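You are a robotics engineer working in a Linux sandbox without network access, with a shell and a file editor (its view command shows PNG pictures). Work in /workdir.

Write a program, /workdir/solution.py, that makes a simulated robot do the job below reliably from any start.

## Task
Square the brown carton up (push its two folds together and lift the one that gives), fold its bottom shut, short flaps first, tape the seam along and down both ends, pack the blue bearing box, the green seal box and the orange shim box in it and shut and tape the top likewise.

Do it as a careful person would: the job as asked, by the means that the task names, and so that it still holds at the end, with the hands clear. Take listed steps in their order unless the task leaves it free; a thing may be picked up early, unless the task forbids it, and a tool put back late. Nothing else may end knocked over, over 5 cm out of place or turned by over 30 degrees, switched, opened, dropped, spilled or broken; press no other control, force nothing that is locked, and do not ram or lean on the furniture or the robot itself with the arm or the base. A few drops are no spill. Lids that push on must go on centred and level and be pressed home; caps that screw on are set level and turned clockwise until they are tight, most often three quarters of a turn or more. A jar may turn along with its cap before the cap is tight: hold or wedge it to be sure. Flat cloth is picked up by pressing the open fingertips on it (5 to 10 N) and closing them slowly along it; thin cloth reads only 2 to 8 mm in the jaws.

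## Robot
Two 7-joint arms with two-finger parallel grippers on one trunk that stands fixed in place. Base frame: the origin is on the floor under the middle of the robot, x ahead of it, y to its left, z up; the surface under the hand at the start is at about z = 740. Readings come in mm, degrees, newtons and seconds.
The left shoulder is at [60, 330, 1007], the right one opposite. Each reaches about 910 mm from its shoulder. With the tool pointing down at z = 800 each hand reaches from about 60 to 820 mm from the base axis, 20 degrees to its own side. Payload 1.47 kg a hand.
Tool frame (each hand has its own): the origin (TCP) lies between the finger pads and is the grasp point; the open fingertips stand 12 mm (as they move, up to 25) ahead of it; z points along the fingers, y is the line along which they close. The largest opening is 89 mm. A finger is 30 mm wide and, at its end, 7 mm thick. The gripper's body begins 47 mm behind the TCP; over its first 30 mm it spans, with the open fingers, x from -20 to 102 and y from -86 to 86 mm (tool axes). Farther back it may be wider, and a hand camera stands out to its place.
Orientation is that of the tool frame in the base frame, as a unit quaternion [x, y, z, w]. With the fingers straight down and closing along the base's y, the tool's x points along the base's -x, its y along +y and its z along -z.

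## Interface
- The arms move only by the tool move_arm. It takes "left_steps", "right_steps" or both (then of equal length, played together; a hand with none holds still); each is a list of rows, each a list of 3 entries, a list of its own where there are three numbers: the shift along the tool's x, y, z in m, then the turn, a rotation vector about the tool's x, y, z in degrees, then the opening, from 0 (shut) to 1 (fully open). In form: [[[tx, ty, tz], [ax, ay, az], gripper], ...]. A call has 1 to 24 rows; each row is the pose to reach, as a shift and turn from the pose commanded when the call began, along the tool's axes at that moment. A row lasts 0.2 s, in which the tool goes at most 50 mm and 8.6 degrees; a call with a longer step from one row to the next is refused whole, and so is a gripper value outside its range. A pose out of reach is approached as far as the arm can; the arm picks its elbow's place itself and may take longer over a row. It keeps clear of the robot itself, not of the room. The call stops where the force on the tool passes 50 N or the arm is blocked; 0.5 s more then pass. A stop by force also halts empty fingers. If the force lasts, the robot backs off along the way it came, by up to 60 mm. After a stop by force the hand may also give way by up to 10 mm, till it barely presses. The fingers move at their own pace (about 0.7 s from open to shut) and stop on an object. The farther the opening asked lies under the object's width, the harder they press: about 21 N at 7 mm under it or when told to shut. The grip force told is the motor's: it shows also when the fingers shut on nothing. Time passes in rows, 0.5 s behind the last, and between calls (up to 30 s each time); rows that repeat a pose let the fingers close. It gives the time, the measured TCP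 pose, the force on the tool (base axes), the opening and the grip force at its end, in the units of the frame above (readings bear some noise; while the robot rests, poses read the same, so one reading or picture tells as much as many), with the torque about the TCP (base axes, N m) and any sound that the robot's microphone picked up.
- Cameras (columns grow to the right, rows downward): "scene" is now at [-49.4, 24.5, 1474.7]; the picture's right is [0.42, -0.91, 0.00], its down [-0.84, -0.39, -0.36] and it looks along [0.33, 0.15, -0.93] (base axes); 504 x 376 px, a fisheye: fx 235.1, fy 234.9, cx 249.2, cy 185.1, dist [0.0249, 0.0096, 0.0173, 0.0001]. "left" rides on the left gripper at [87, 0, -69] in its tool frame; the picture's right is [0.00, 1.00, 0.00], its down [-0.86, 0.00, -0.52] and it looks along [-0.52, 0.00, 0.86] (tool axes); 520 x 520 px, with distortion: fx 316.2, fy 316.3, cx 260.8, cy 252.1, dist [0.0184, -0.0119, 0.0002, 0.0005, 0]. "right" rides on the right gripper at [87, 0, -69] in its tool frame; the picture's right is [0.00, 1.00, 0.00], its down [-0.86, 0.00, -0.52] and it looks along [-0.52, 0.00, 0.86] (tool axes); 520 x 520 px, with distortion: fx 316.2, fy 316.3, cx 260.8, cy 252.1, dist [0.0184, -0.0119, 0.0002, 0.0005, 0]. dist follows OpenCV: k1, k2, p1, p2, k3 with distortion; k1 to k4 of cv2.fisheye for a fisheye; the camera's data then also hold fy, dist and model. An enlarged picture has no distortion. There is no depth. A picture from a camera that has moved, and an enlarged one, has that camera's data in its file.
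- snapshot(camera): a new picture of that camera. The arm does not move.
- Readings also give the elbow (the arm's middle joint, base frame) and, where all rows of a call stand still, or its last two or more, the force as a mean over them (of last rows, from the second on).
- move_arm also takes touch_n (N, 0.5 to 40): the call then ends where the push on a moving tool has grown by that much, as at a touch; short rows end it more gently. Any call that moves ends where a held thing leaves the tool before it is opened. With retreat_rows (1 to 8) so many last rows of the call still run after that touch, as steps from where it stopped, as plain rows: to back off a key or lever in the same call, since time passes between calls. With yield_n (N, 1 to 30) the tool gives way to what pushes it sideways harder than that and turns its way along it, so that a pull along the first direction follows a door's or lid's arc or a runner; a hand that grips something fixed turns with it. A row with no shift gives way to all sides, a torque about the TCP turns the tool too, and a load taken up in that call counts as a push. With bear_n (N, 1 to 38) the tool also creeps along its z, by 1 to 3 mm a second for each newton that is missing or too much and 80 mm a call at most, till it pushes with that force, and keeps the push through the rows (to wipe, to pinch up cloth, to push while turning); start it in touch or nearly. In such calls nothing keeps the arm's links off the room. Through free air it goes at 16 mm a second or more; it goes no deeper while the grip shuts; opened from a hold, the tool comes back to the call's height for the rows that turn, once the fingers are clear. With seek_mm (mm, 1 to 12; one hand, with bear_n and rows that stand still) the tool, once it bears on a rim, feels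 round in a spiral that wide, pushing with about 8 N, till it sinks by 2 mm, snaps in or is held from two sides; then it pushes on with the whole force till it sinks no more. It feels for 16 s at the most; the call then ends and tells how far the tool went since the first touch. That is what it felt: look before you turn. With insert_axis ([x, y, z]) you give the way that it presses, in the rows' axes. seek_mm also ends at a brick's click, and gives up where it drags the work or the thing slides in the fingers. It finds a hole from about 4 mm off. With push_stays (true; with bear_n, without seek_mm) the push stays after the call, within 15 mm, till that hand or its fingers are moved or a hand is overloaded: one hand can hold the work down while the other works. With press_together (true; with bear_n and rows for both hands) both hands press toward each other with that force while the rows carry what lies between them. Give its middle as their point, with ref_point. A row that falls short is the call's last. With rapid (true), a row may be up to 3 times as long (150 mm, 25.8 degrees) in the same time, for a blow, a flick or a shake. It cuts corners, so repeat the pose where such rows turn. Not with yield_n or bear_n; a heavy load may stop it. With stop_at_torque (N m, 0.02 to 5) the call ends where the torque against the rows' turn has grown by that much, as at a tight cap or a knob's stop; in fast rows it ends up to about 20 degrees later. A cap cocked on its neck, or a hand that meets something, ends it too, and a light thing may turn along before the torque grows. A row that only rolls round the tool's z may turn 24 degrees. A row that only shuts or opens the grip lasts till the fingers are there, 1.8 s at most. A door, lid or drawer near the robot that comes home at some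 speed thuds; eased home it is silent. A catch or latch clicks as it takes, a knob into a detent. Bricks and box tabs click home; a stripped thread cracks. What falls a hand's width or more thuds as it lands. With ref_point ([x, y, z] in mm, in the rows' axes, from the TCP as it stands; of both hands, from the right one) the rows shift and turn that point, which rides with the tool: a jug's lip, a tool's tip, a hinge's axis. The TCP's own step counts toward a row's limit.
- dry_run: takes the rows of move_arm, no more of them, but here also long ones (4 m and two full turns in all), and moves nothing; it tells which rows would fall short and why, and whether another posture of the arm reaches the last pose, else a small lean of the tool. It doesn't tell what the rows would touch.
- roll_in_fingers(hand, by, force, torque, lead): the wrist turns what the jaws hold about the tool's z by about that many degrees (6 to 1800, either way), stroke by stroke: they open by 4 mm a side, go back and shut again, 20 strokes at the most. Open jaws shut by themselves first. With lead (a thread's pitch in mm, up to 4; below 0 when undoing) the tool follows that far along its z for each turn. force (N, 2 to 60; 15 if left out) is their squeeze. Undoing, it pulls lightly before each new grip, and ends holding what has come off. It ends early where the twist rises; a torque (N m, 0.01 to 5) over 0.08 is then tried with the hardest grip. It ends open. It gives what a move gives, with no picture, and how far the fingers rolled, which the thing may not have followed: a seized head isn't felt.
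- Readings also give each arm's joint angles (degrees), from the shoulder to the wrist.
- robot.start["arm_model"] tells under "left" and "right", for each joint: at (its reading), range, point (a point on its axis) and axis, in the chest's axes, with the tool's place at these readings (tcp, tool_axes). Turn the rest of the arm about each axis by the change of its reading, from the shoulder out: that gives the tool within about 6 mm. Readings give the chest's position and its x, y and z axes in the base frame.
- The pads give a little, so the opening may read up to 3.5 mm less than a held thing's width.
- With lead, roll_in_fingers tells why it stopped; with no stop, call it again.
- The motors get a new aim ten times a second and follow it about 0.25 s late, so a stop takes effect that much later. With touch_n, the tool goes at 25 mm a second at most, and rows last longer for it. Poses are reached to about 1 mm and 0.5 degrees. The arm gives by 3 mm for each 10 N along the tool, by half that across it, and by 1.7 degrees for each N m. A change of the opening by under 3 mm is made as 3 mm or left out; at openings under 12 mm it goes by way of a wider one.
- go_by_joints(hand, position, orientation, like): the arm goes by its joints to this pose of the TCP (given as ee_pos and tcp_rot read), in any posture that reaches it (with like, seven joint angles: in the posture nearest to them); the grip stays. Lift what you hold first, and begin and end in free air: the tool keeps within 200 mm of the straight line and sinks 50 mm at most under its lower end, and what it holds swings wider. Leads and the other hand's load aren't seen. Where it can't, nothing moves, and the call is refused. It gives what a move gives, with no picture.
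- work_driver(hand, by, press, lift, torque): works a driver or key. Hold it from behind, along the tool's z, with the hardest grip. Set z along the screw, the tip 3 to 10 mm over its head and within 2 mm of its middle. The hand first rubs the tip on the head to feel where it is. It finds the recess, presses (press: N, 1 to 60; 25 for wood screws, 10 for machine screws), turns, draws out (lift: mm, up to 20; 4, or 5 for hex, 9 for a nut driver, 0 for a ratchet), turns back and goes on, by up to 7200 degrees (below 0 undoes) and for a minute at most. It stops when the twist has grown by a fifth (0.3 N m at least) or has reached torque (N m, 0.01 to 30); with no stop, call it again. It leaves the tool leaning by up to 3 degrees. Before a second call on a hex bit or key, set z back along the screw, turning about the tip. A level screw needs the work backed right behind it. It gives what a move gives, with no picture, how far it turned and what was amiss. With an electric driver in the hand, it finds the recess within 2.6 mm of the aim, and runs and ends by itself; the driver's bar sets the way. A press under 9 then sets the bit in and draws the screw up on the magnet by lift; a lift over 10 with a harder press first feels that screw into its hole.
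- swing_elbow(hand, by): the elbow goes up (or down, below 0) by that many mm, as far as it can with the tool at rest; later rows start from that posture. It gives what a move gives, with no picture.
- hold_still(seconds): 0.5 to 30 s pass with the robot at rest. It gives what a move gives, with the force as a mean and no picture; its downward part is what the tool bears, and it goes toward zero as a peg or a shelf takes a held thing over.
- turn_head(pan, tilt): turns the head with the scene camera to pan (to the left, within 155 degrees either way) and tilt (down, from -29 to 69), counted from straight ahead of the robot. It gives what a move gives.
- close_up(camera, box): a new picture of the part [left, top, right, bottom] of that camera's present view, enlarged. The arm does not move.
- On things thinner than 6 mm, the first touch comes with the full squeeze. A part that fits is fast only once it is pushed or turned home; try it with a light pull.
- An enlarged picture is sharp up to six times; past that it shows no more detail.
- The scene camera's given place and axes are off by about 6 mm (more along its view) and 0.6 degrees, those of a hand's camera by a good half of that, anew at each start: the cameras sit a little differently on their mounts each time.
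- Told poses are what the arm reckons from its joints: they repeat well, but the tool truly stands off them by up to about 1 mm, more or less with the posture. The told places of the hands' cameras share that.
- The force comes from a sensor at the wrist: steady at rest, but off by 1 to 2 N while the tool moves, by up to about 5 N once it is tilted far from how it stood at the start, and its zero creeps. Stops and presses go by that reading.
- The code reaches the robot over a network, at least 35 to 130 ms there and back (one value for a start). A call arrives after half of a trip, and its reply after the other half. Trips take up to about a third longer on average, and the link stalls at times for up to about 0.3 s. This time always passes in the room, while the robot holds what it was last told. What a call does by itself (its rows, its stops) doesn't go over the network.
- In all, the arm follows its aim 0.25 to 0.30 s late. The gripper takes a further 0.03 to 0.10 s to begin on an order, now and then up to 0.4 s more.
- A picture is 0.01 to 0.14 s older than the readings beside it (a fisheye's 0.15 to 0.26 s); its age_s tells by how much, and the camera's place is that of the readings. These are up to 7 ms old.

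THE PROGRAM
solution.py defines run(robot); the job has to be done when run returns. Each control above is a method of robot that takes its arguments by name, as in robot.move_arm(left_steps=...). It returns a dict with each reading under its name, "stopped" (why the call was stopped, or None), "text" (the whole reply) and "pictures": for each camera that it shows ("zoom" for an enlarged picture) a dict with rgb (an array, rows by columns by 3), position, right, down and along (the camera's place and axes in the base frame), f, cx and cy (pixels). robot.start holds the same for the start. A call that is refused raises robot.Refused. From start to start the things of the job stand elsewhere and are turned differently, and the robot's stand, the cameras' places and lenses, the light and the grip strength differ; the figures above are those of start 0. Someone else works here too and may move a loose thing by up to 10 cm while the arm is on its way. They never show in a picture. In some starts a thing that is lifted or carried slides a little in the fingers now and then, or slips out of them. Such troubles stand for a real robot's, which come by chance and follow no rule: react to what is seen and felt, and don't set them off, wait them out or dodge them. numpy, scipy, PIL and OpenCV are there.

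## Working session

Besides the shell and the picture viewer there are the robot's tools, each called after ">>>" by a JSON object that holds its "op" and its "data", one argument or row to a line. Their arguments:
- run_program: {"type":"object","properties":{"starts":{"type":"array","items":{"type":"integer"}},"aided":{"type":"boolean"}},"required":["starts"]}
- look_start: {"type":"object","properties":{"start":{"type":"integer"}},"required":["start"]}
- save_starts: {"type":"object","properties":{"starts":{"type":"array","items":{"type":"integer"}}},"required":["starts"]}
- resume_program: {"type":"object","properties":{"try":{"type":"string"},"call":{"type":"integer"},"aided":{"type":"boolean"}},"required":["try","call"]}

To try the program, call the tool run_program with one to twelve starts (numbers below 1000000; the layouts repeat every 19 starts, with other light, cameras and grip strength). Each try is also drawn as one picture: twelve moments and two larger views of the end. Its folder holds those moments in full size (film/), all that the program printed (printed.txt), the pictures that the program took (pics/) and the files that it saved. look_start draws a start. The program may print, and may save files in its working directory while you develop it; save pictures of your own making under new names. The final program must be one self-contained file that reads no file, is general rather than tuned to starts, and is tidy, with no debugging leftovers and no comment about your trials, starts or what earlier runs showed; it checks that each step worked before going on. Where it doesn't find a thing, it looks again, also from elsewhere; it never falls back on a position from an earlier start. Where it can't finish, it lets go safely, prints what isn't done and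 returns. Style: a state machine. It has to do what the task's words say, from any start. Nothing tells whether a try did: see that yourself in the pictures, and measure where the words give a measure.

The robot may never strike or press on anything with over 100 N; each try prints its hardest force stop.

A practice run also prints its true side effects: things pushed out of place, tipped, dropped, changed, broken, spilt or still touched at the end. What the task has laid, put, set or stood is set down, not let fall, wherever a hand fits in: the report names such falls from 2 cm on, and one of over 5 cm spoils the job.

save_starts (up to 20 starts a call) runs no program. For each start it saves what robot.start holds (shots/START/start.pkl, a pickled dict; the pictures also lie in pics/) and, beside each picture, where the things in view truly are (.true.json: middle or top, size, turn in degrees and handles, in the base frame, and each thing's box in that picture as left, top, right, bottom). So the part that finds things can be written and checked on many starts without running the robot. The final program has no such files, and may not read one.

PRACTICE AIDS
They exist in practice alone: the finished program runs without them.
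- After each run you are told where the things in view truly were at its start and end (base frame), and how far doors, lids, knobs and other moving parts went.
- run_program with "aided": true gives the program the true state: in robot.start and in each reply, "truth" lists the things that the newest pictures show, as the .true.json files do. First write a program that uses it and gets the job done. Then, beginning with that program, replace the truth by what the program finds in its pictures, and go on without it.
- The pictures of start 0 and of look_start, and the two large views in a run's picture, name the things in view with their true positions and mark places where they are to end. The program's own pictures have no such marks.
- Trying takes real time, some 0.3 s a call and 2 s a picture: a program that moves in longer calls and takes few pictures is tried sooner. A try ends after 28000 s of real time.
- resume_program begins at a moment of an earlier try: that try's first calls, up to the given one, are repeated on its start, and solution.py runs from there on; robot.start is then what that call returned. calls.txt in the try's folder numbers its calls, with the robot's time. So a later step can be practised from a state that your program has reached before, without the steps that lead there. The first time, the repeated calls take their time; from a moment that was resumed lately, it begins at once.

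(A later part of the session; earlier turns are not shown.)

View /tmp/t.png

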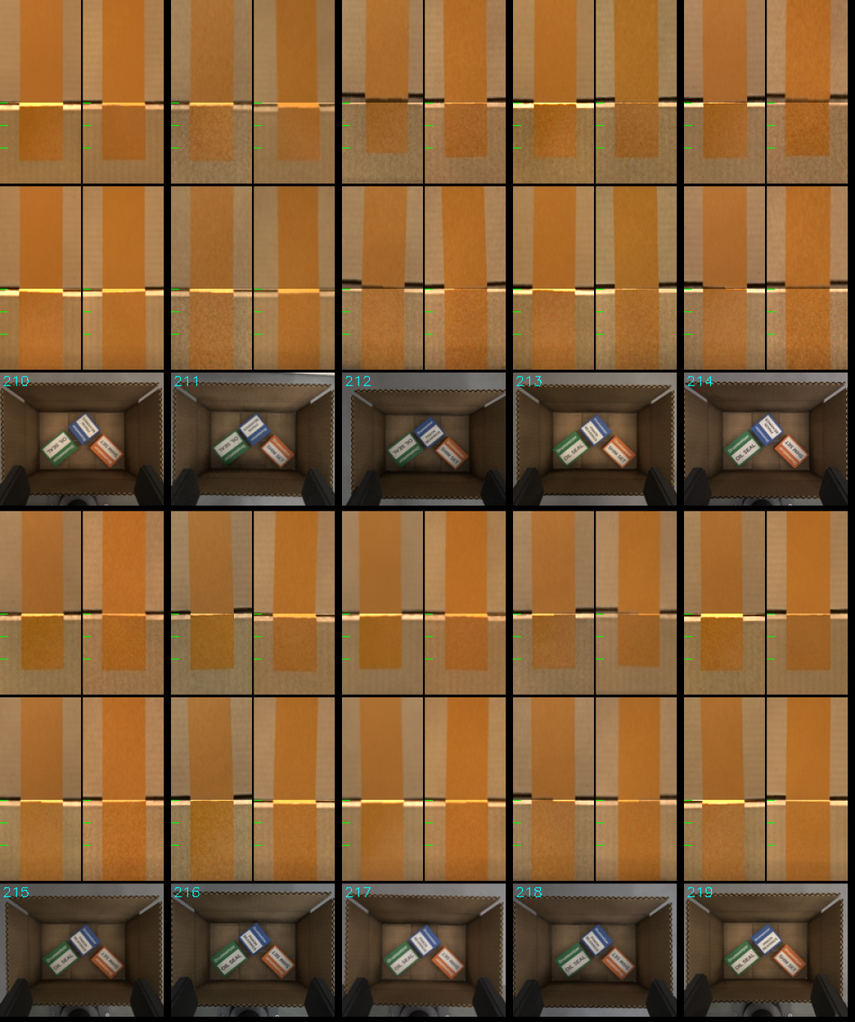

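>>> {"op": "run_program", "data": {
  "starts": [220,221,222,223,224,225,226,227,228]
}}

```text
start 220: the program ran to its end; ended at 808 s after 384 calls; force stops 0; side effects: none; picture: runs/068_start220/film.png
truly, at the start (base frame, mm): brown carton middle [541.0, -38.0, 742.0], turned -111.0 degrees; blue bearing box middle [706.0, 132.0, 758.0], turned -129.0 degrees; brown carton inside top [501.0, -23.0, 818.0], turned -111.0 degrees; green seal box middle [577.0, 288.0, 750.0], turned -122.0 degrees; orange shim box middle [529.0, 139.0, 752.0], turned 140.0 degrees; brown carton back bottom flap middle [406.0, -147.0, 751.0], turned to 0.0 degrees (shut 90.0, open 0.0); brown carton back wall middle [487.0, -178.0, 751.0], turned to 178.0 degrees (shut 90.0, open 0.0); brown carton front bottom flap middle [460.0, -7.0, 742.0], turned to 0.0 degrees (shut 90.0, open 0.0); brown carton left bottom flap middle [476.0, 25.0, 748.0], turned to 0.0 degrees (shut 90.0, open 0.0); brown carton left wall middle [553.0, -5.0, 748.0], turned to 2.0 degrees (shut 90.0, open 0.0); brown carton back top flap middle [568.0, -208.0, 751.0], turned to 0.0 degrees (shut 90.0, open 0.0); brown carton front top flap middle [621.0, -68.0, 742.0], turned to 0.0 degrees (shut 90.0, open 0.0); brown carton left top flap middle [630.0, -34.0, 748.0], turned to 0.0 degrees (shut 90.0, open 0.0)
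truly, at the end (base frame, mm): brown carton middle [558.0, 10.0, 790.0], turned -60.0 degrees; blue bearing box middle [516.0, -18.0, 763.0], turned -111.0 degrees; brown carton inside top [492.0, -29.0, 748.0], turned -60.0 degrees; green seal box middle [445.0, 9.0, 757.0], turned 160.0 degrees; orange shim box middle [499.0, -96.0, 759.0], turned 76.0 degrees; brown carton left top flap middle [456.0, 34.0, 833.0], turned to 91.4 degrees (shut 90.0, open 0.0); brown carton left wall middle [436.0, 66.0, 790.0], turned to 88.8 degrees (shut 90.0, open 0.0); brown carton front top flap middle [525.0, -9.0, 838.0], turned to 90.3 degrees (shut 90.0, open 0.0); brown carton back top flap middle [460.0, -51.0, 838.0], turned to 90.1 degrees (shut 90.0, open 0.0); brown carton left bottom flap middle [456.0, 34.0, 745.0], turned to 89.7 degrees (shut 90.0, open 0.0)
truly, parts that move: brown carton back bottom flap turns from 90 (shut) to 0 (open) degrees: 0 at the start, 0 to 90.3 on the way, 90 at the end; brown carton back wall turns from 90 (shut) to 0 (open) degrees: 178 at the start, 45 to 178 on the way, 91.2 at the end; brown carton front bottom flap turns from 90 (shut) to 0 (open) degrees: 0 at the start, 0 to 90.3 on the way, 90 at the end; brown carton left bottom flap turns from 90 (shut) to 0 (open) degrees: 0 at the start, 0 to 153.3 on the way, 89.7 at the end; brown carton left wall turns from 90 (shut) to 0 (open) degrees: 2 at the start, 2 to 135 on the way, 88.8 at the end; brown carton back top flap turns from 90 (shut) to 0 (open) degrees: 0 at the start, -0.3 to 90.3 on the way, 90.1 at the end; brown carton front top flap turns from 90 (shut) to 0 (open) degrees: 0 at the start, -0.7 to 90.4 on the way, 90.3 at the end; brown carton left top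 flap turns from 90 (shut) to 0 (open) degrees: 0 at the start, 0 to 150.7 on the way, 91.4 at the end
Done: the carton is packed and taped.

start 221: the program ran to its end; ended at 814 s after 385 calls; force stops 0; side effects: none; picture: runs/068_start221/film.png
truly, at the start (base frame, mm): brown carton middle [534.0, -51.0, 742.0], turned -95.0 degrees; blue bearing box middle [511.0, 130.0, 758.0], turned 89.0 degrees; brown carton inside top [492.0, -48.0, 818.0], turned -95.0 degrees; green seal box middle [433.0, 217.0, 750.0], turned 10.0 degrees; orange shim box middle [718.0, 233.0, 752.0], turned 6.0 degrees; brown carton back bottom flap middle [435.0, -193.0, 751.0], turned to 0.0 degrees (shut 90.0, open 0.0); brown carton back wall middle [521.0, -201.0, 751.0], turned to 178.0 degrees (shut 90.0, open 0.0); brown carton front bottom flap middle [448.0, -44.0, 742.0], turned to 0.0 degrees (shut 90.0, open 0.0); brown carton left bottom flap middle [455.0, -9.0, 748.0], turned to 0.0 degrees (shut 90.0, open 0.0); brown carton back top flap middle [607.0, -208.0, 751.0], turned to 0.0 degrees (shut 90.0, open 0.0); brown carton left wall middle [537.0, -17.0, 748.0], turned to 2.0 degrees (shut 90.0, open 0.0); brown carton front top flap middle [620.0, -59.0, 742.0], turned to 0.0 degrees (shut 90.0, open 0.0); brown carton left top flap middle [620.0, -24.0, 748.0], turned to 0.0 degrees (shut 90.0, open 0.0); red tape gun middle [617.0, -420.0, 769.0], turned -11.0 degrees
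truly, at the end (base frame, mm): brown carton middle [559.0, 9.0, 790.0], turned -60.0 degrees; blue bearing box middle [516.0, -19.0, 765.0], turned -20.0 degrees; brown carton inside top [493.0, -30.0, 748.0], turned -60.0 degrees; green seal box middle [445.0, 9.0, 757.0], turned -19.0 degrees; orange shim box middle [499.0, -96.0, 759.0], turned 77.0 degrees; brown carton left top flap middle [456.0, 33.0, 833.0], turned to 91.4 degrees (shut 90.0, open 0.0); brown carton left wall middle [436.0, 66.0, 790.0], turned to 89.6 degrees (shut 90.0, open 0.0); brown carton front top flap middle [526.0, -11.0, 838.0], turned to 90.3 degrees (shut 90.0, open 0.0); brown carton back top flap middle [460.0, -50.0, 838.0], turned to 90.1 degrees (shut 90.0, open 0.0); brown carton left bottom flap middle [456.0, 33.0, 745.0], turned to 89.7 degrees (shut 90.0, open 0.0); red tape gun middle [616.0, -419.0, 769.0], turned -10.0 degrees
truly, parts that move: brown carton back bottom flap turns from 90 (shut) to 0 (open) degrees: 0 at the start, 0 to 90.4 on the way, 90 at the end; brown carton back wall turns from 90 (shut) to 0 (open) degrees: 178 at the start, 45.6 to 178 on the way, 90.4 at the end; brown carton front bottom flap turns from 90 (shut) to 0 (open) degrees: 0 at the start, 0 to 90.4 on the way, 90 at the end; brown carton left bottom flap turns from 90 (shut) to 0 (open) degrees: 0 at the start, 0 to 149.7 on the way, 89.7 at the end; brown carton back top flap turns from 90 (shut) to 0 (open) degrees: 0 at the start, 0 to 90.3 on the way, 90.1 at the end; brown carton left wall turns from 90 (shut) to 0 (open) degrees: 2 at the start, 2 to 134.4 on the way, 89.6 at the end; brown carton front top flap turns from 90 (shut) to 0 (open) degrees: 0 at the start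, -0.2 to 90.4 on the way, 90.3 at the end; brown carton left top flap turns from 90 (shut) to 0 (open) degrees: 0 at the start, 0 to 150.7 on the way, 91.4 at the end
Done: the carton is packed and taped.

start 222: the program ran to its end; ended at 854 s after 425 calls; force stops 0; side effects: none; picture: runs/068_start222/film.png
truly, at the start (base frame, mm): blue bearing box middle [626.0, 182.0, 758.0], turned 3.0 degrees; brown carton inside top [331.0, -57.0, 818.0], turned -67.0 degrees; green seal box middle [427.0, 187.0, 750.0], turned -26.0 degrees; orange shim box middle [548.0, 94.0, 752.0], turned 20.0 degrees; brown carton back wall middle [429.0, -178.0, 751.0], turned to 178.0 degrees (shut 90.0, open 0.0); brown carton left wall middle [356.0, -8.0, 748.0], turned to 2.0 degrees (shut 90.0, open 0.0); brown carton front bottom flap middle [291.0, -74.0, 742.0], turned to 0.0 degrees (shut 90.0, open 0.0); brown carton left bottom flap middle [280.0, -41.0, 748.0], turned to 0.0 degrees (shut 90.0, open 0.0); brown carton back bottom flap middle [350.0, -212.0, 751.0], turned to 0.0 degrees (shut 90.0, open 0.0); brown carton left top flap middle [432.0, 25.0, 748.0], turned to 0.0 degrees (shut 90.0, open 0.0); brown carton front top flap middle [449.0, -6.0, 742.0], turned to 0.0 degrees (shut 90.0, open 0.0); brown carton back top flap middle [509.0, -143.0, 751.0], turned to 0.0 degrees (shut 90.0, open 0.0); red tape gun middle [440.0, -404.0, 769.0], turned 5.0 degrees
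truly, at the end (base frame, mm): brown carton middle [557.0, 6.0, 790.0], turned -60.0 degrees; blue bearing box middle [518.0, -21.0, 763.0], turned -111.0 degrees; brown carton inside top [491.0, -33.0, 748.0], turned -60.0 degrees; green seal box middle [447.0, 7.0, 757.0], turned -20.0 degrees; orange shim box middle [500.0, -97.0, 759.0], turned 76.0 degrees; brown carton left top flap middle [454.0, 30.0, 833.0], turned to 91.5 degrees (shut 90.0, open 0.0); brown carton left wall middle [435.0, 63.0, 790.0], turned to 89.4 degrees (shut 90.0, open 0.0); red tape gun middle [440.0, -401.0, 769.0], turned 5.0 degrees; brown carton front top flap middle [525.0, -13.0, 838.0], turned to 90.3 degrees (shut 90.0, open 0.0); brown carton back top flap middle [458.0, -53.0, 838.0], turned to 90.1 degrees (shut 90.0, open 0.0); brown carton left bottom flap middle [454.0, 30.0, 745.0], turned to 89.7 degrees (shut 90.0, open 0.0); brown carton right top flap middle [528.0, -97.0, 834.0], turned to 90.0 degrees (shut 90.0, open 0.0)
truly, parts that move: brown carton back wall turns from 90 (shut) to 0 (open) degrees: 178 at the start, 45.1 to 178 on the way, 90.6 at the end; brown carton left wall turns from 90 (shut) to 0 (open) degrees: 2 at the start, 2 to 134.9 on the way, 89.4 at the end; brown carton front bottom flap turns from 90 (shut) to 0 (open) degrees: 0 at the start, 0 to 90.4 on the way, 90 at the end; brown carton left bottom flap turns from 90 (shut) to 0 (open) degrees: 0 at the start, 0 to 149.4 on the way, 89.7 at the end; brown carton back bottom flap turns from 90 (shut) to 0 (open) degrees: 0 at the start, 0 to 90.4 on the way, 90 at the end; brown carton left top flap turns from 90 (shut) to 0 (open) degrees: 0 at the start, 0 to 150.8 on the way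, 91.5 at the end; brown carton front top flap turns from 90 (shut) to 0 (open) degrees: 0 at the start, -0.4 to 90.4 on the way, 90.3 at the end; brown carton back top flap turns from 90 (shut) to 0 (open) degrees: 0 at the start, 0 to 90.3 on the way, 90.1 at the end
Done: the carton is packed and taped.

start 223: the program ran to its end; ended at 786 s after 377 calls; force stops 0; side effects: none; picture: runs/068_start223/film.png
truly, at the start (base frame, mm): brown carton middle [520.0, -17.0, 742.0], turned -88.0 degrees; blue bearing box middle [411.0, 273.0, 758.0], turned 81.0 degrees; brown carton inside top [478.0, -19.0, 818.0], turned -88.0 degrees; green seal box middle [598.0, 271.0, 750.0], turned 84.0 degrees; orange shim box middle [378.0, 175.0, 752.0], turned 175.0 degrees; brown carton back bottom flap middle [440.0, -171.0, 751.0], turned to 0.0 degrees (shut 90.0, open 0.0); brown carton back wall middle [526.0, -167.0, 751.0], turned to 178.0 degrees (shut 90.0, open 0.0); brown carton front bottom flap middle [433.0, -21.0, 742.0], turned to 0.0 degrees (shut 90.0, open 0.0); brown carton left bottom flap middle [436.0, 14.0, 748.0], turned to 0.0 degrees (shut 90.0, open 0.0); brown carton left wall middle [518.0, 18.0, 748.0], turned to 2.0 degrees (shut 90.0, open 0.0); brown carton back top flap middle [612.0, -164.0, 751.0], turned to 0.0 degrees (shut 90.0, open 0.0); brown carton front top flap middle [606.0, -14.0, 742.0], turned to 0.0 degrees (shut 90.0, open 0.0); brown carton left top flap middle [601.0, 21.0, 748.0], turned to 0.0 degrees (shut 90.0, open 0.0); carton leaflet middle [822.0, -24.0, 873.0], turned -75.0 degrees
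truly, at the end (base frame, mm): brown carton middle [558.0, 9.0, 790.0], turned -60.0 degrees; blue bearing box middle [515.0, -21.0, 763.0], turned 70.0 degrees; brown carton inside top [492.0, -30.0, 748.0], turned -60.0 degrees; green seal box middle [447.0, 8.0, 757.0], turned -20.0 degrees; orange shim box middle [501.0, -96.0, 759.0], turned -104.0 degrees; brown carton left top flap middle [455.0, 33.0, 833.0], turned to 91.3 degrees (shut 90.0, open 0.0); brown carton left wall middle [436.0, 66.0, 790.0], turned to 89.2 degrees (shut 90.0, open 0.0); brown carton front top flap middle [525.0, -11.0, 838.0], turned to 90.3 degrees (shut 90.0, open 0.0); red tape gun middle [533.0, -491.0, 769.0], turned 2.0 degrees; brown carton back top flap middle [459.0, -51.0, 838.0], turned to 90.2 degrees (shut 90.0, open 0.0); brown carton left bottom flap middle [455.0, 33.0, 745.0], turned to 89.7 degrees (shut 90.0, open 0.0)
truly, parts that move: brown carton back bottom flap turns from 90 (shut) to 0 (open) degrees: 0 at the start, 0 to 90.4 on the way, 90 at the end; brown carton back wall turns from 90 (shut) to 0 (open) degrees: 178 at the start, 45.4 to 178 on the way, 90.8 at the end; brown carton front bottom flap turns from 90 (shut) to 0 (open) degrees: 0 at the start, 0 to 90.4 on the way, 90 at the end; brown carton left bottom flap turns from 90 (shut) to 0 (open) degrees: 0 at the start, 0 to 150.1 on the way, 89.7 at the end; brown carton left wall turns from 90 (shut) to 0 (open) degrees: 2 at the start, 2 to 134.6 on the way, 89.2 at the end; brown carton back top flap turns from 90 (shut) to 0 (open) degrees: 0 at the start, -0.4 to 90.4 on the way, 90.2 at the end; brown carton front top flap turns from 90 (shut) to 0 (open) degrees: 0 at the start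, 0 to 90.4 on the way, 90.3 at the end; brown carton left top flap turns from 90 (shut) to 0 (open) degrees: 0 at the start, 0 to 150.5 on the way, 91.3 at the end
Done: the carton is packed and taped.

start 224: the program ran to its end; ended at 881 s after 438 calls; force stops 0; side effects: none; picture: runs/068_start224/film.png
truly, at the start (base frame, mm): brown carton middle [377.0, -39.0, 742.0], turned -58.0 degrees; blue bearing box middle [345.0, 159.0, 758.0], turned -159.0 degrees; brown carton inside top [341.0, -61.0, 818.0], turned -58.0 degrees; green seal box middle [335.0, 287.0, 750.0], turned -83.0 degrees; orange shim box middle [518.0, 276.0, 752.0], turned -87.0 degrees; brown carton back top flap middle [530.0, -121.0, 751.0], turned to 0.0 degrees (shut 90.0, open 0.0); brown carton back wall middle [456.0, -166.0, 751.0], turned to 178.0 degrees (shut 90.0, open 0.0); brown carton back bottom flap middle [383.0, -212.0, 751.0], turned to 0.0 degrees (shut 90.0, open 0.0); brown carton front top flap middle [450.0, 6.0, 742.0], turned to 0.0 degrees (shut 90.0, open 0.0); brown carton left top flap middle [428.0, 34.0, 748.0], turned to 0.0 degrees (shut 90.0, open 0.0); carton leaflet middle [725.0, -113.0, 873.0], turned -90.0 degrees; brown carton left wall middle [358.0, -9.0, 748.0], turned to 2.0 degrees (shut 90.0, open 0.0); brown carton front bottom flap middle [304.0, -85.0, 742.0], turned to 0.0 degrees (shut 90.0, open 0.0); brown carton left bottom flap middle [289.0, -53.0, 748.0], turned to 0.0 degrees (shut 90.0, open 0.0); red tape gun middle [446.0, -420.0, 769.0], turned 8.0 degrees
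truly, at the end (base frame, mm): brown carton middle [543.0, 8.0, 790.0], turned -59.0 degrees; blue bearing box middle [502.0, -21.0, 765.0], turned 70.0 degrees; green seal box middle [433.0, 6.0, 757.0], turned 161.0 degrees; orange shim box middle [486.0, -98.0, 759.0], turned -103.0 degrees; brown carton left top flap middle [440.0, 31.0, 833.0], turned to 91.4 degrees (shut 90.0, open 0.0); brown carton left wall middle [420.0, 63.0, 790.0], turned to 89.2 degrees (shut 90.0, open 0.0); red tape gun middle [447.0, -420.0, 769.0], turned 7.0 degrees; brown carton front top flap middle [511.0, -12.0, 838.0], turned to 90.3 degrees (shut 90.0, open 0.0); brown carton back top flap middle [445.0, -53.0, 838.0], turned to 90.1 degrees (shut 90.0, open 0.0); brown carton left bottom flap middle [440.0, 31.0, 745.0], turned to 89.7 degrees (shut 90.0, open 0.0); brown carton right top flap middle [515.0, -96.0, 834.0], turned to 90.3 degrees (shut 90.0, open 0.0)
truly, parts that move: brown carton back top flap turns from 90 (shut) to 0 (open) degrees: 0 at the start, -0.1 to 90.3 on the way, 90.1 at the end; brown carton back wall turns from 90 (shut) to 0 (open) degrees: 178 at the start, 45.2 to 178 on the way, 90.8 at the end; brown carton back bottom flap turns from 90 (shut) to 0 (open) degrees: 0 at the start, 0 to 90.4 on the way, 90 at the end; brown carton front top flap turns from 90 (shut) to 0 (open) degrees: 0 at the start, -0.1 to 90.4 on the way, 90.3 at the end; brown carton left top flap turns from 90 (shut) to 0 (open) degrees: 0 at the start, 0 to 150.7 on the way, 91.4 at the end; brown carton left wall turns from 90 (shut) to 0 (open) degrees: 2 at the start, 2 to 134.8 on the way, 89.2 at the end; brown carton front bottom flap turns from 90 (shut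) to 0 (open) degrees: 0 at the start, 0 to 90.4 on the way, 90 at the end; brown carton left bottom flap turns from 90 (shut) to 0 (open) degrees: 0 at the start, 0 to 150.3 on the way, 89.7 at the end
pack: what the left hand held has slipped out
pack: the fingers did not close on the blue box
pack: a finger touched down beside the blue box
Done: the carton is packed and taped.

start 225: the program ran to its end; ended at 879 s after 417 calls; force stops 0; side effects: none; picture: runs/068_start225/film.png
truly, at the start (base frame, mm): brown carton middle [569.0, -44.0, 742.0], turned -105.0 degrees; blue bearing box middle [480.0, 201.0, 758.0], turned -86.0 degrees; brown carton inside top [528.0, -33.0, 818.0], turned -105.0 degrees; green seal box middle [657.0, 290.0, 750.0], turned 38.0 degrees; orange shim box middle [753.0, 139.0, 752.0], turned -90.0 degrees; brown carton back bottom flap middle [447.0, -166.0, 751.0], turned to 0.0 degrees (shut 90.0, open 0.0); brown carton back wall middle [530.0, -188.0, 751.0], turned to 178.0 degrees (shut 90.0, open 0.0); brown carton front bottom flap middle [486.0, -21.0, 742.0], turned to 0.0 degrees (shut 90.0, open 0.0); brown carton left bottom flap middle [499.0, 12.0, 748.0], turned to 0.0 degrees (shut 90.0, open 0.0); brown carton left wall middle [578.0, -10.0, 748.0], turned to 2.0 degrees (shut 90.0, open 0.0); brown carton back top flap middle [614.0, -211.0, 751.0], turned to 0.0 degrees (shut 90.0, open 0.0); brown carton front top flap middle [652.0, -66.0, 742.0], turned to 0.0 degrees (shut 90.0, open 0.0); brown carton left top flap middle [658.0, -31.0, 748.0], turned to 0.0 degrees (shut 90.0, open 0.0); red tape gun middle [571.0, -428.0, 769.0], turned 35.0 degrees
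truly, at the end (base frame, mm): brown carton middle [559.0, 9.0, 790.0], turned -59.0 degrees; blue bearing box middle [519.0, -19.0, 763.0], turned 161.0 degrees; green seal box middle [447.0, 8.0, 757.0], turned -18.0 degrees; orange shim box middle [504.0, -96.0, 759.0], turned -103.0 degrees; brown carton left top flap middle [457.0, 32.0, 833.0], turned to 91.5 degrees (shut 90.0, open 0.0); brown carton left wall middle [436.0, 64.0, 790.0], turned to 88.8 degrees (shut 90.0, open 0.0); brown carton front top flap middle [526.0, -11.0, 838.0], turned to 90.3 degrees (shut 90.0, open 0.0); red tape gun middle [571.0, -428.0, 769.0], turned 34.0 degrees; brown carton back top flap middle [462.0, -53.0, 838.0], turned to 90.1 degrees (shut 90.0, open 0.0); brown carton left bottom flap middle [457.0, 32.0, 745.0], turned to 89.7 degrees (shut 90.0, open 0.0)
truly, parts that move: brown carton back bottom flap turns from 90 (shut) to 0 (open) degrees: 0 at the start, 0 to 90.4 on the way, 90 at the end; brown carton back wall turns from 90 (shut) to 0 (open) degrees: 178 at the start, 46 to 178 on the way, 91.2 at the end; brown carton front bottom flap turns from 90 (shut) to 0 (open) degrees: 0 at the start, 0 to 90.4 on the way, 90 at the end; brown carton left bottom flap turns from 90 (shut) to 0 (open) degrees: 0 at the start, 0 to 150.3 on the way, 89.7 at the end; brown carton left wall turns from 90 (shut) to 0 (open) degrees: 2 at the start, 2 to 134 on the way, 88.8 at the end; brown carton back top flap turns from 90 (shut) to 0 (open) degrees: 0 at the start, 0 to 90.3 on the way, 90.1 at the end; brown carton front top flap turns from 90 (shut) to 0 (open) degrees: 0 at the start, -0.1 to 90.4 on the way, 90.3 at the end; brown carton left top flap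 turns from 90 (shut) to 0 (open) degrees: 0 at the start, 0 to 150.7 on the way, 91.5 at the end
pack: the box met something on its way down
Done: the carton is packed and taped.

start 226: the program ran to its end; ended at 839 s after 397 calls; force stops 0; side effects: none; picture: runs/068_start226/film.png
truly, at the start (base frame, mm): brown carton middle [602.0, -97.0, 742.0], turned -73.0 degrees; blue bearing box middle [409.0, 40.0, 758.0], turned 16.0 degrees; brown carton inside top [562.0, -109.0, 818.0], turned -73.0 degrees; green seal box middle [515.0, 238.0, 750.0], turned -113.0 degrees; orange shim box middle [510.0, 135.0, 752.0], turned -170.0 degrees; brown carton back bottom flap middle [562.0, -266.0, 751.0], turned to 0.0 degrees (shut 90.0, open 0.0); brown carton front bottom flap middle [519.0, -122.0, 742.0], turned to 0.0 degrees (shut 90.0, open 0.0); brown carton left bottom flap middle [513.0, -87.0, 748.0], turned to 0.0 degrees (shut 90.0, open 0.0); brown carton back wall middle [645.0, -241.0, 751.0], turned to 178.0 degrees (shut 90.0, open 0.0); brown carton left wall middle [592.0, -64.0, 748.0], turned to 2.0 degrees (shut 90.0, open 0.0); brown carton back top flap middle [728.0, -216.0, 751.0], turned to 0.0 degrees (shut 90.0, open 0.0); brown carton left top flap middle [671.0, -40.0, 748.0], turned to 0.0 degrees (shut 90.0, open 0.0); brown carton front top flap middle [685.0, -72.0, 742.0], turned to 0.0 degrees (shut 90.0, open 0.0); red tape gun middle [628.0, -457.0, 769.0], turned 0.0 degrees
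truly, at the end (base frame, mm): brown carton middle [558.0, 8.0, 790.0], turned -59.0 degrees; blue bearing box middle [515.0, -21.0, 763.0], turned -110.0 degrees; brown carton inside top [492.0, -31.0, 748.0], turned -59.0 degrees; green seal box middle [446.0, 7.0, 757.0], turned 160.0 degrees; orange shim box middle [499.0, -95.0, 759.0], turned -104.0 degrees; brown carton left top flap middle [455.0, 32.0, 833.0], turned to 91.4 degrees (shut 90.0, open 0.0); brown carton left wall middle [436.0, 65.0, 790.0], turned to 89.5 degrees (shut 90.0, open 0.0); brown carton front top flap middle [526.0, -11.0, 838.0], turned to 90.3 degrees (shut 90.0, open 0.0); brown carton back top flap middle [460.0, -52.0, 838.0], turned to 90.1 degrees (shut 90.0, open 0.0); brown carton left bottom flap middle [455.0, 32.0, 745.0], turned to 89.7 degrees (shut 90.0, open 0.0); red tape gun middle [627.0, -457.0, 769.0], turned 0.0 degrees
truly, parts that move: brown carton back bottom flap turns from 90 (shut) to 0 (open) degrees: 0 at the start, 0 to 90.4 on the way, 90 at the end; brown carton front bottom flap turns from 90 (shut) to 0 (open) degrees: 0 at the start, 0 to 90.3 on the way, 90 at the end; brown carton left bottom flap turns from 90 (shut) to 0 (open) degrees: 0 at the start, 0 to 149.3 on the way, 89.7 at the end; brown carton back wall turns from 90 (shut) to 0 (open) degrees: 178 at the start, 45 to 178 on the way, 90.5 at the end; brown carton left wall turns from 90 (shut) to 0 (open) degrees: 2 at the start, 2 to 135 on the way, 89.5 at the end; brown carton back top flap turns from 90 (shut) to 0 (open) degrees: 0 at the start, -0.1 to 90.3 on the way, 90.1 at the end; brown carton left top flap turns from 90 (shut) to 0 (open) degrees: 0 at the start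, 0 to 150.7 on the way, 91.4 at the end; brown carton front top flap turns from 90 (shut) to 0 (open) degrees: 0 at the start, -0.4 to 90.4 on the way, 90.3 at the end
Done: the carton is packed and taped.

start 227: the program ran to its end; ended at 835 s after 406 calls; force stops 0; side effects: none; picture: runs/068_start227/film.png
truly, at the start (base frame, mm): blue bearing box middle [606.0, 235.0, 758.0], turned 142.0 degrees; brown carton inside top [399.0, -54.0, 818.0], turned -80.0 degrees; green seal box middle [475.0, 188.0, 750.0], turned -46.0 degrees; orange shim box middle [737.0, 124.0, 752.0], turned -136.0 degrees; brown carton back wall middle [468.0, -193.0, 751.0], turned to 178.0 degrees (shut 90.0, open 0.0); brown carton back bottom flap middle [383.0, -209.0, 751.0], turned to 0.0 degrees (shut 90.0, open 0.0); brown carton back top flap middle [553.0, -178.0, 751.0], turned to 0.0 degrees (shut 90.0, open 0.0); brown carton front bottom flap middle [356.0, -61.0, 742.0], turned to 0.0 degrees (shut 90.0, open 0.0); brown carton left wall middle [434.0, -11.0, 748.0], turned to 2.0 degrees (shut 90.0, open 0.0); brown carton left bottom flap middle [353.0, -26.0, 748.0], turned to 0.0 degrees (shut 90.0, open 0.0); brown carton front top flap middle [526.0, -30.0, 742.0], turned to 0.0 degrees (shut 90.0, open 0.0); brown carton left top flap middle [515.0, 3.0, 748.0], turned to 0.0 degrees (shut 90.0, open 0.0)
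truly, at the end (base frame, mm): brown carton middle [558.0, 8.0, 790.0], turned -59.0 degrees; blue bearing box middle [516.0, -19.0, 763.0], turned 160.0 degrees; brown carton inside top [492.0, -31.0, 748.0], turned -59.0 degrees; green seal box middle [447.0, 7.0, 757.0], turned 161.0 degrees; orange shim box middle [499.0, -95.0, 759.0], turned -104.0 degrees; brown carton left top flap middle [454.0, 33.0, 833.0], turned to 91.4 degrees (shut 90.0, open 0.0); brown carton left wall middle [434.0, 65.0, 790.0], turned to 89.9 degrees (shut 90.0, open 0.0); brown carton front top flap middle [525.0, -11.0, 838.0], turned to 90.3 degrees (shut 90.0, open 0.0); brown carton back top flap middle [458.0, -51.0, 838.0], turned to 90.1 degrees (shut 90.0, open 0.0); brown carton left bottom flap middle [454.0, 33.0, 745.0], turned to 89.7 degrees (shut 90.0, open 0.0); red tape gun middle [615.0, -490.0, 769.0], turned 18.0 degrees
truly, parts that move: brown carton back wall turns from 90 (shut) to 0 (open) degrees: 178 at the start, 45.6 to 178 on the way, 90.1 at the end; brown carton back bottom flap turns from 90 (shut) to 0 (open) degrees: 0 at the start, 0 to 90.5 on the way, 90 at the end; brown carton back top flap turns from 90 (shut) to 0 (open) degrees: 0 at the start, 0 to 90.3 on the way, 90.1 at the end; brown carton front bottom flap turns from 90 (shut) to 0 (open) degrees: 0 at the start, 0 to 90.5 on the way, 90 at the end; brown carton left wall turns from 90 (shut) to 0 (open) degrees: 2 at the start, 2 to 134.4 on the way, 89.9 at the end; brown carton left bottom flap turns from 90 (shut) to 0 (open) degrees: 0 at the start, 0 to 151 on the way, 89.7 at the end; brown carton front top flap turns from 90 (shut) to 0 (open) degrees: 0 at the start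, -0.1 to 90.4 on the way, 90.3 at the end; brown carton left top flap turns from 90 (shut) to 0 (open) degrees: 0 at the start, 0 to 150.6 on the way, 91.4 at the end
Done: the carton is packed and taped.

start 228: the program ran to its end; ended at 824 s after 395 calls; force stops 0; side effects: none; picture: runs/068_start228/film.png
truly, at the start (base frame, mm): brown carton middle [600.0, -51.0, 742.0], turned -120.0 degrees; blue bearing box middle [419.0, 307.0, 758.0], turned -114.0 degrees; brown carton inside top [564.0, -30.0, 818.0], turned -120.0 degrees; green seal box middle [444.0, 88.0, 750.0], turned 119.0 degrees; orange shim box middle [585.0, 159.0, 752.0], turned -59.0 degrees; brown carton back bottom flap middle [451.0, -137.0, 751.0], turned to 0.0 degrees (shut 90.0, open 0.0); brown carton back wall middle [526.0, -181.0, 751.0], turned to 178.0 degrees (shut 90.0, open 0.0); brown carton front bottom flap middle [526.0, -8.0, 742.0], turned to 0.0 degrees (shut 90.0, open 0.0); brown carton left bottom flap middle [546.0, 21.0, 748.0], turned to 0.0 degrees (shut 90.0, open 0.0); brown carton back top flap middle [600.0, -224.0, 751.0], turned to 0.0 degrees (shut 90.0, open 0.0); brown carton left wall middle [618.0, -20.0, 748.0], turned to 2.0 degrees (shut 90.0, open 0.0); brown carton front top flap middle [675.0, -94.0, 742.0], turned to 0.0 degrees (shut 90.0, open 0.0); brown carton left top flap middle [689.0, -61.0, 748.0], turned to 0.0 degrees (shut 90.0, open 0.0); red tape gun middle [505.0, -498.0, 769.0], turned 15.0 degrees
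truly, at the end (base frame, mm): brown carton middle [559.0, 10.0, 790.0], turned -59.0 degrees; blue bearing box middle [518.0, -18.0, 763.0], turned -110.0 degrees; brown carton inside top [493.0, -30.0, 748.0], turned -59.0 degrees; green seal box middle [448.0, 7.0, 757.0], turned -19.0 degrees; orange shim box middle [503.0, -95.0, 759.0], turned -103.0 degrees; brown carton left top flap middle [456.0, 33.0, 833.0], turned to 91.4 degrees (shut 90.0, open 0.0); brown carton left wall middle [436.0, 66.0, 790.0], turned to 89.6 degrees (shut 90.0, open 0.0); brown carton front top flap middle [526.0, -10.0, 838.0], turned to 90.3 degrees (shut 90.0, open 0.0); red tape gun middle [504.0, -498.0, 769.0], turned 15.0 degrees; brown carton back top flap middle [460.0, -50.0, 838.0], turned to 90.1 degrees (shut 90.0, open 0.0); brown carton left bottom flap middle [456.0, 33.0, 745.0], turned to 89.7 degrees (shut 90.0, open 0.0)
truly, parts that move: brown carton back bottom flap turns from 90 (shut) to 0 (open) degrees: 0 at the start, 0 to 90.4 on the way, 90 at the end; brown carton back wall turns from 90 (shut) to 0 (open) degrees: 178 at the start, 46.2 to 178 on the way, 90.4 at the end; brown carton front bottom flap turns from 90 (shut) to 0 (open) degrees: 0 at the start, 0 to 90.4 on the way, 90 at the end; brown carton left bottom flap turns from 90 (shut) to 0 (open) degrees: 0 at the start, 0 to 151.2 on the way, 89.7 at the end; brown carton back top flap turns from 90 (shut) to 0 (open) degrees: 0 at the start, 0 to 90.3 on the way, 90.1 at the end; brown carton left wall turns from 90 (shut) to 0 (open) degrees: 2 at the start, 2 to 133.8 on the way, 89.6 at the end; brown carton front top flap turns from 90 (shut) to 0 (open) degrees: 0 at the start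, -0.3 to 90.4 on the way, 90.3 at the end; brown carton left top flap turns from 90 (shut) to 0 (open) degrees: 0 at the start, 0 to 150.7 on the way, 91.4 at the end
Done: the carton is packed and taped.
```

```bash
cd /workdir; python3 dev/verify.py 068; python3 -c "
from PIL import Image
im=Image.open('/tmp/t.png'); im.resize((im.width*3//4,im.height*3//4),Image.LANCZOS).save('/tmp/t.png')"; cmp solution.py /tmp/solution_067.py && cmp solution.py runs/068_start228/solution.py && echo same; grep -n "open(\|pickle\|truth\|TODO\|log(" solution.py; grep -c . solution.py; grep -H -v "^Done" runs/06[78]_*/printed.txt
```

```text
same
422:        light = np.log(cv2.GaussianBlur(self.rgb.astype(np.float32), (0, 0), 0.8) + 10)
1479
runs/067_start210/printed.txt:pack: what the left hand held has slipped out
runs/067_start210/printed.txt:pack: a finger touched down beside the green box
runs/067_start211/printed.txt:clear: the fingers did not close on the blue box
runs/068_start224/printed.txt:pack: what the left hand held has slipped out
runs/068_start224/printed.txt:pack: the fingers did not close on the blue box
runs/068_start224/printed.txt:pack: a finger touched down beside the blue box
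runs/068_start225/printed.txt:pack: the box met something on its way down
```

View /tmp/t.png

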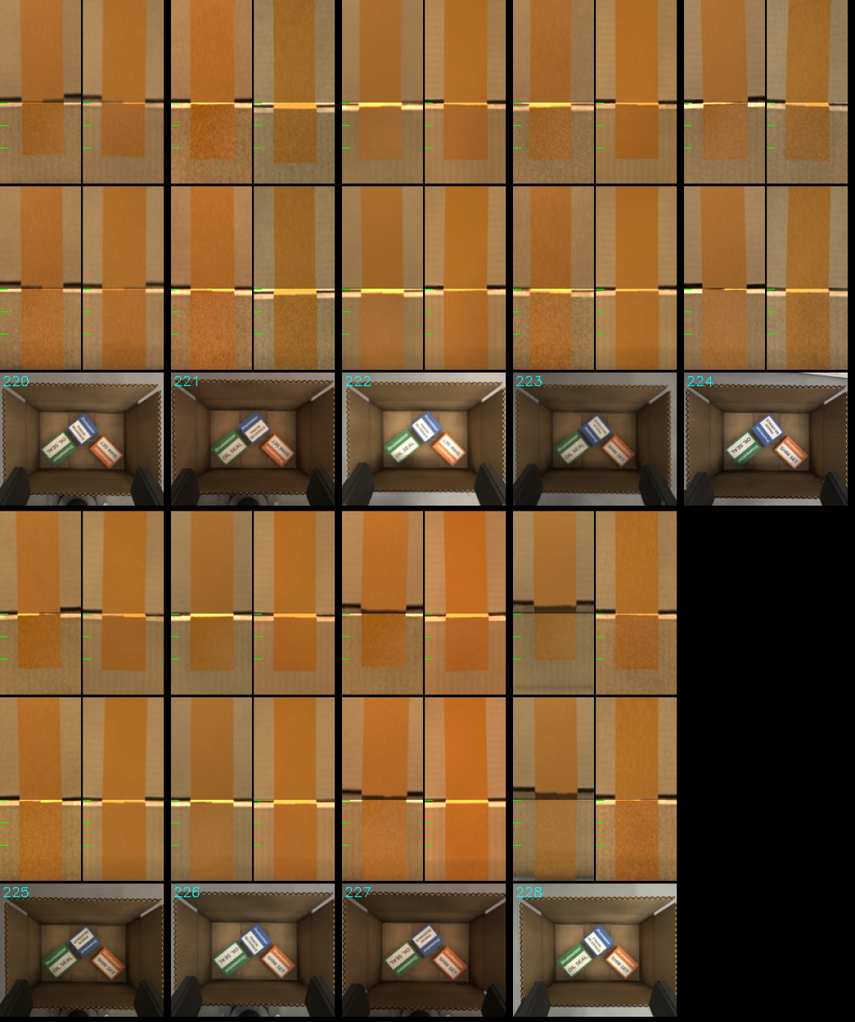

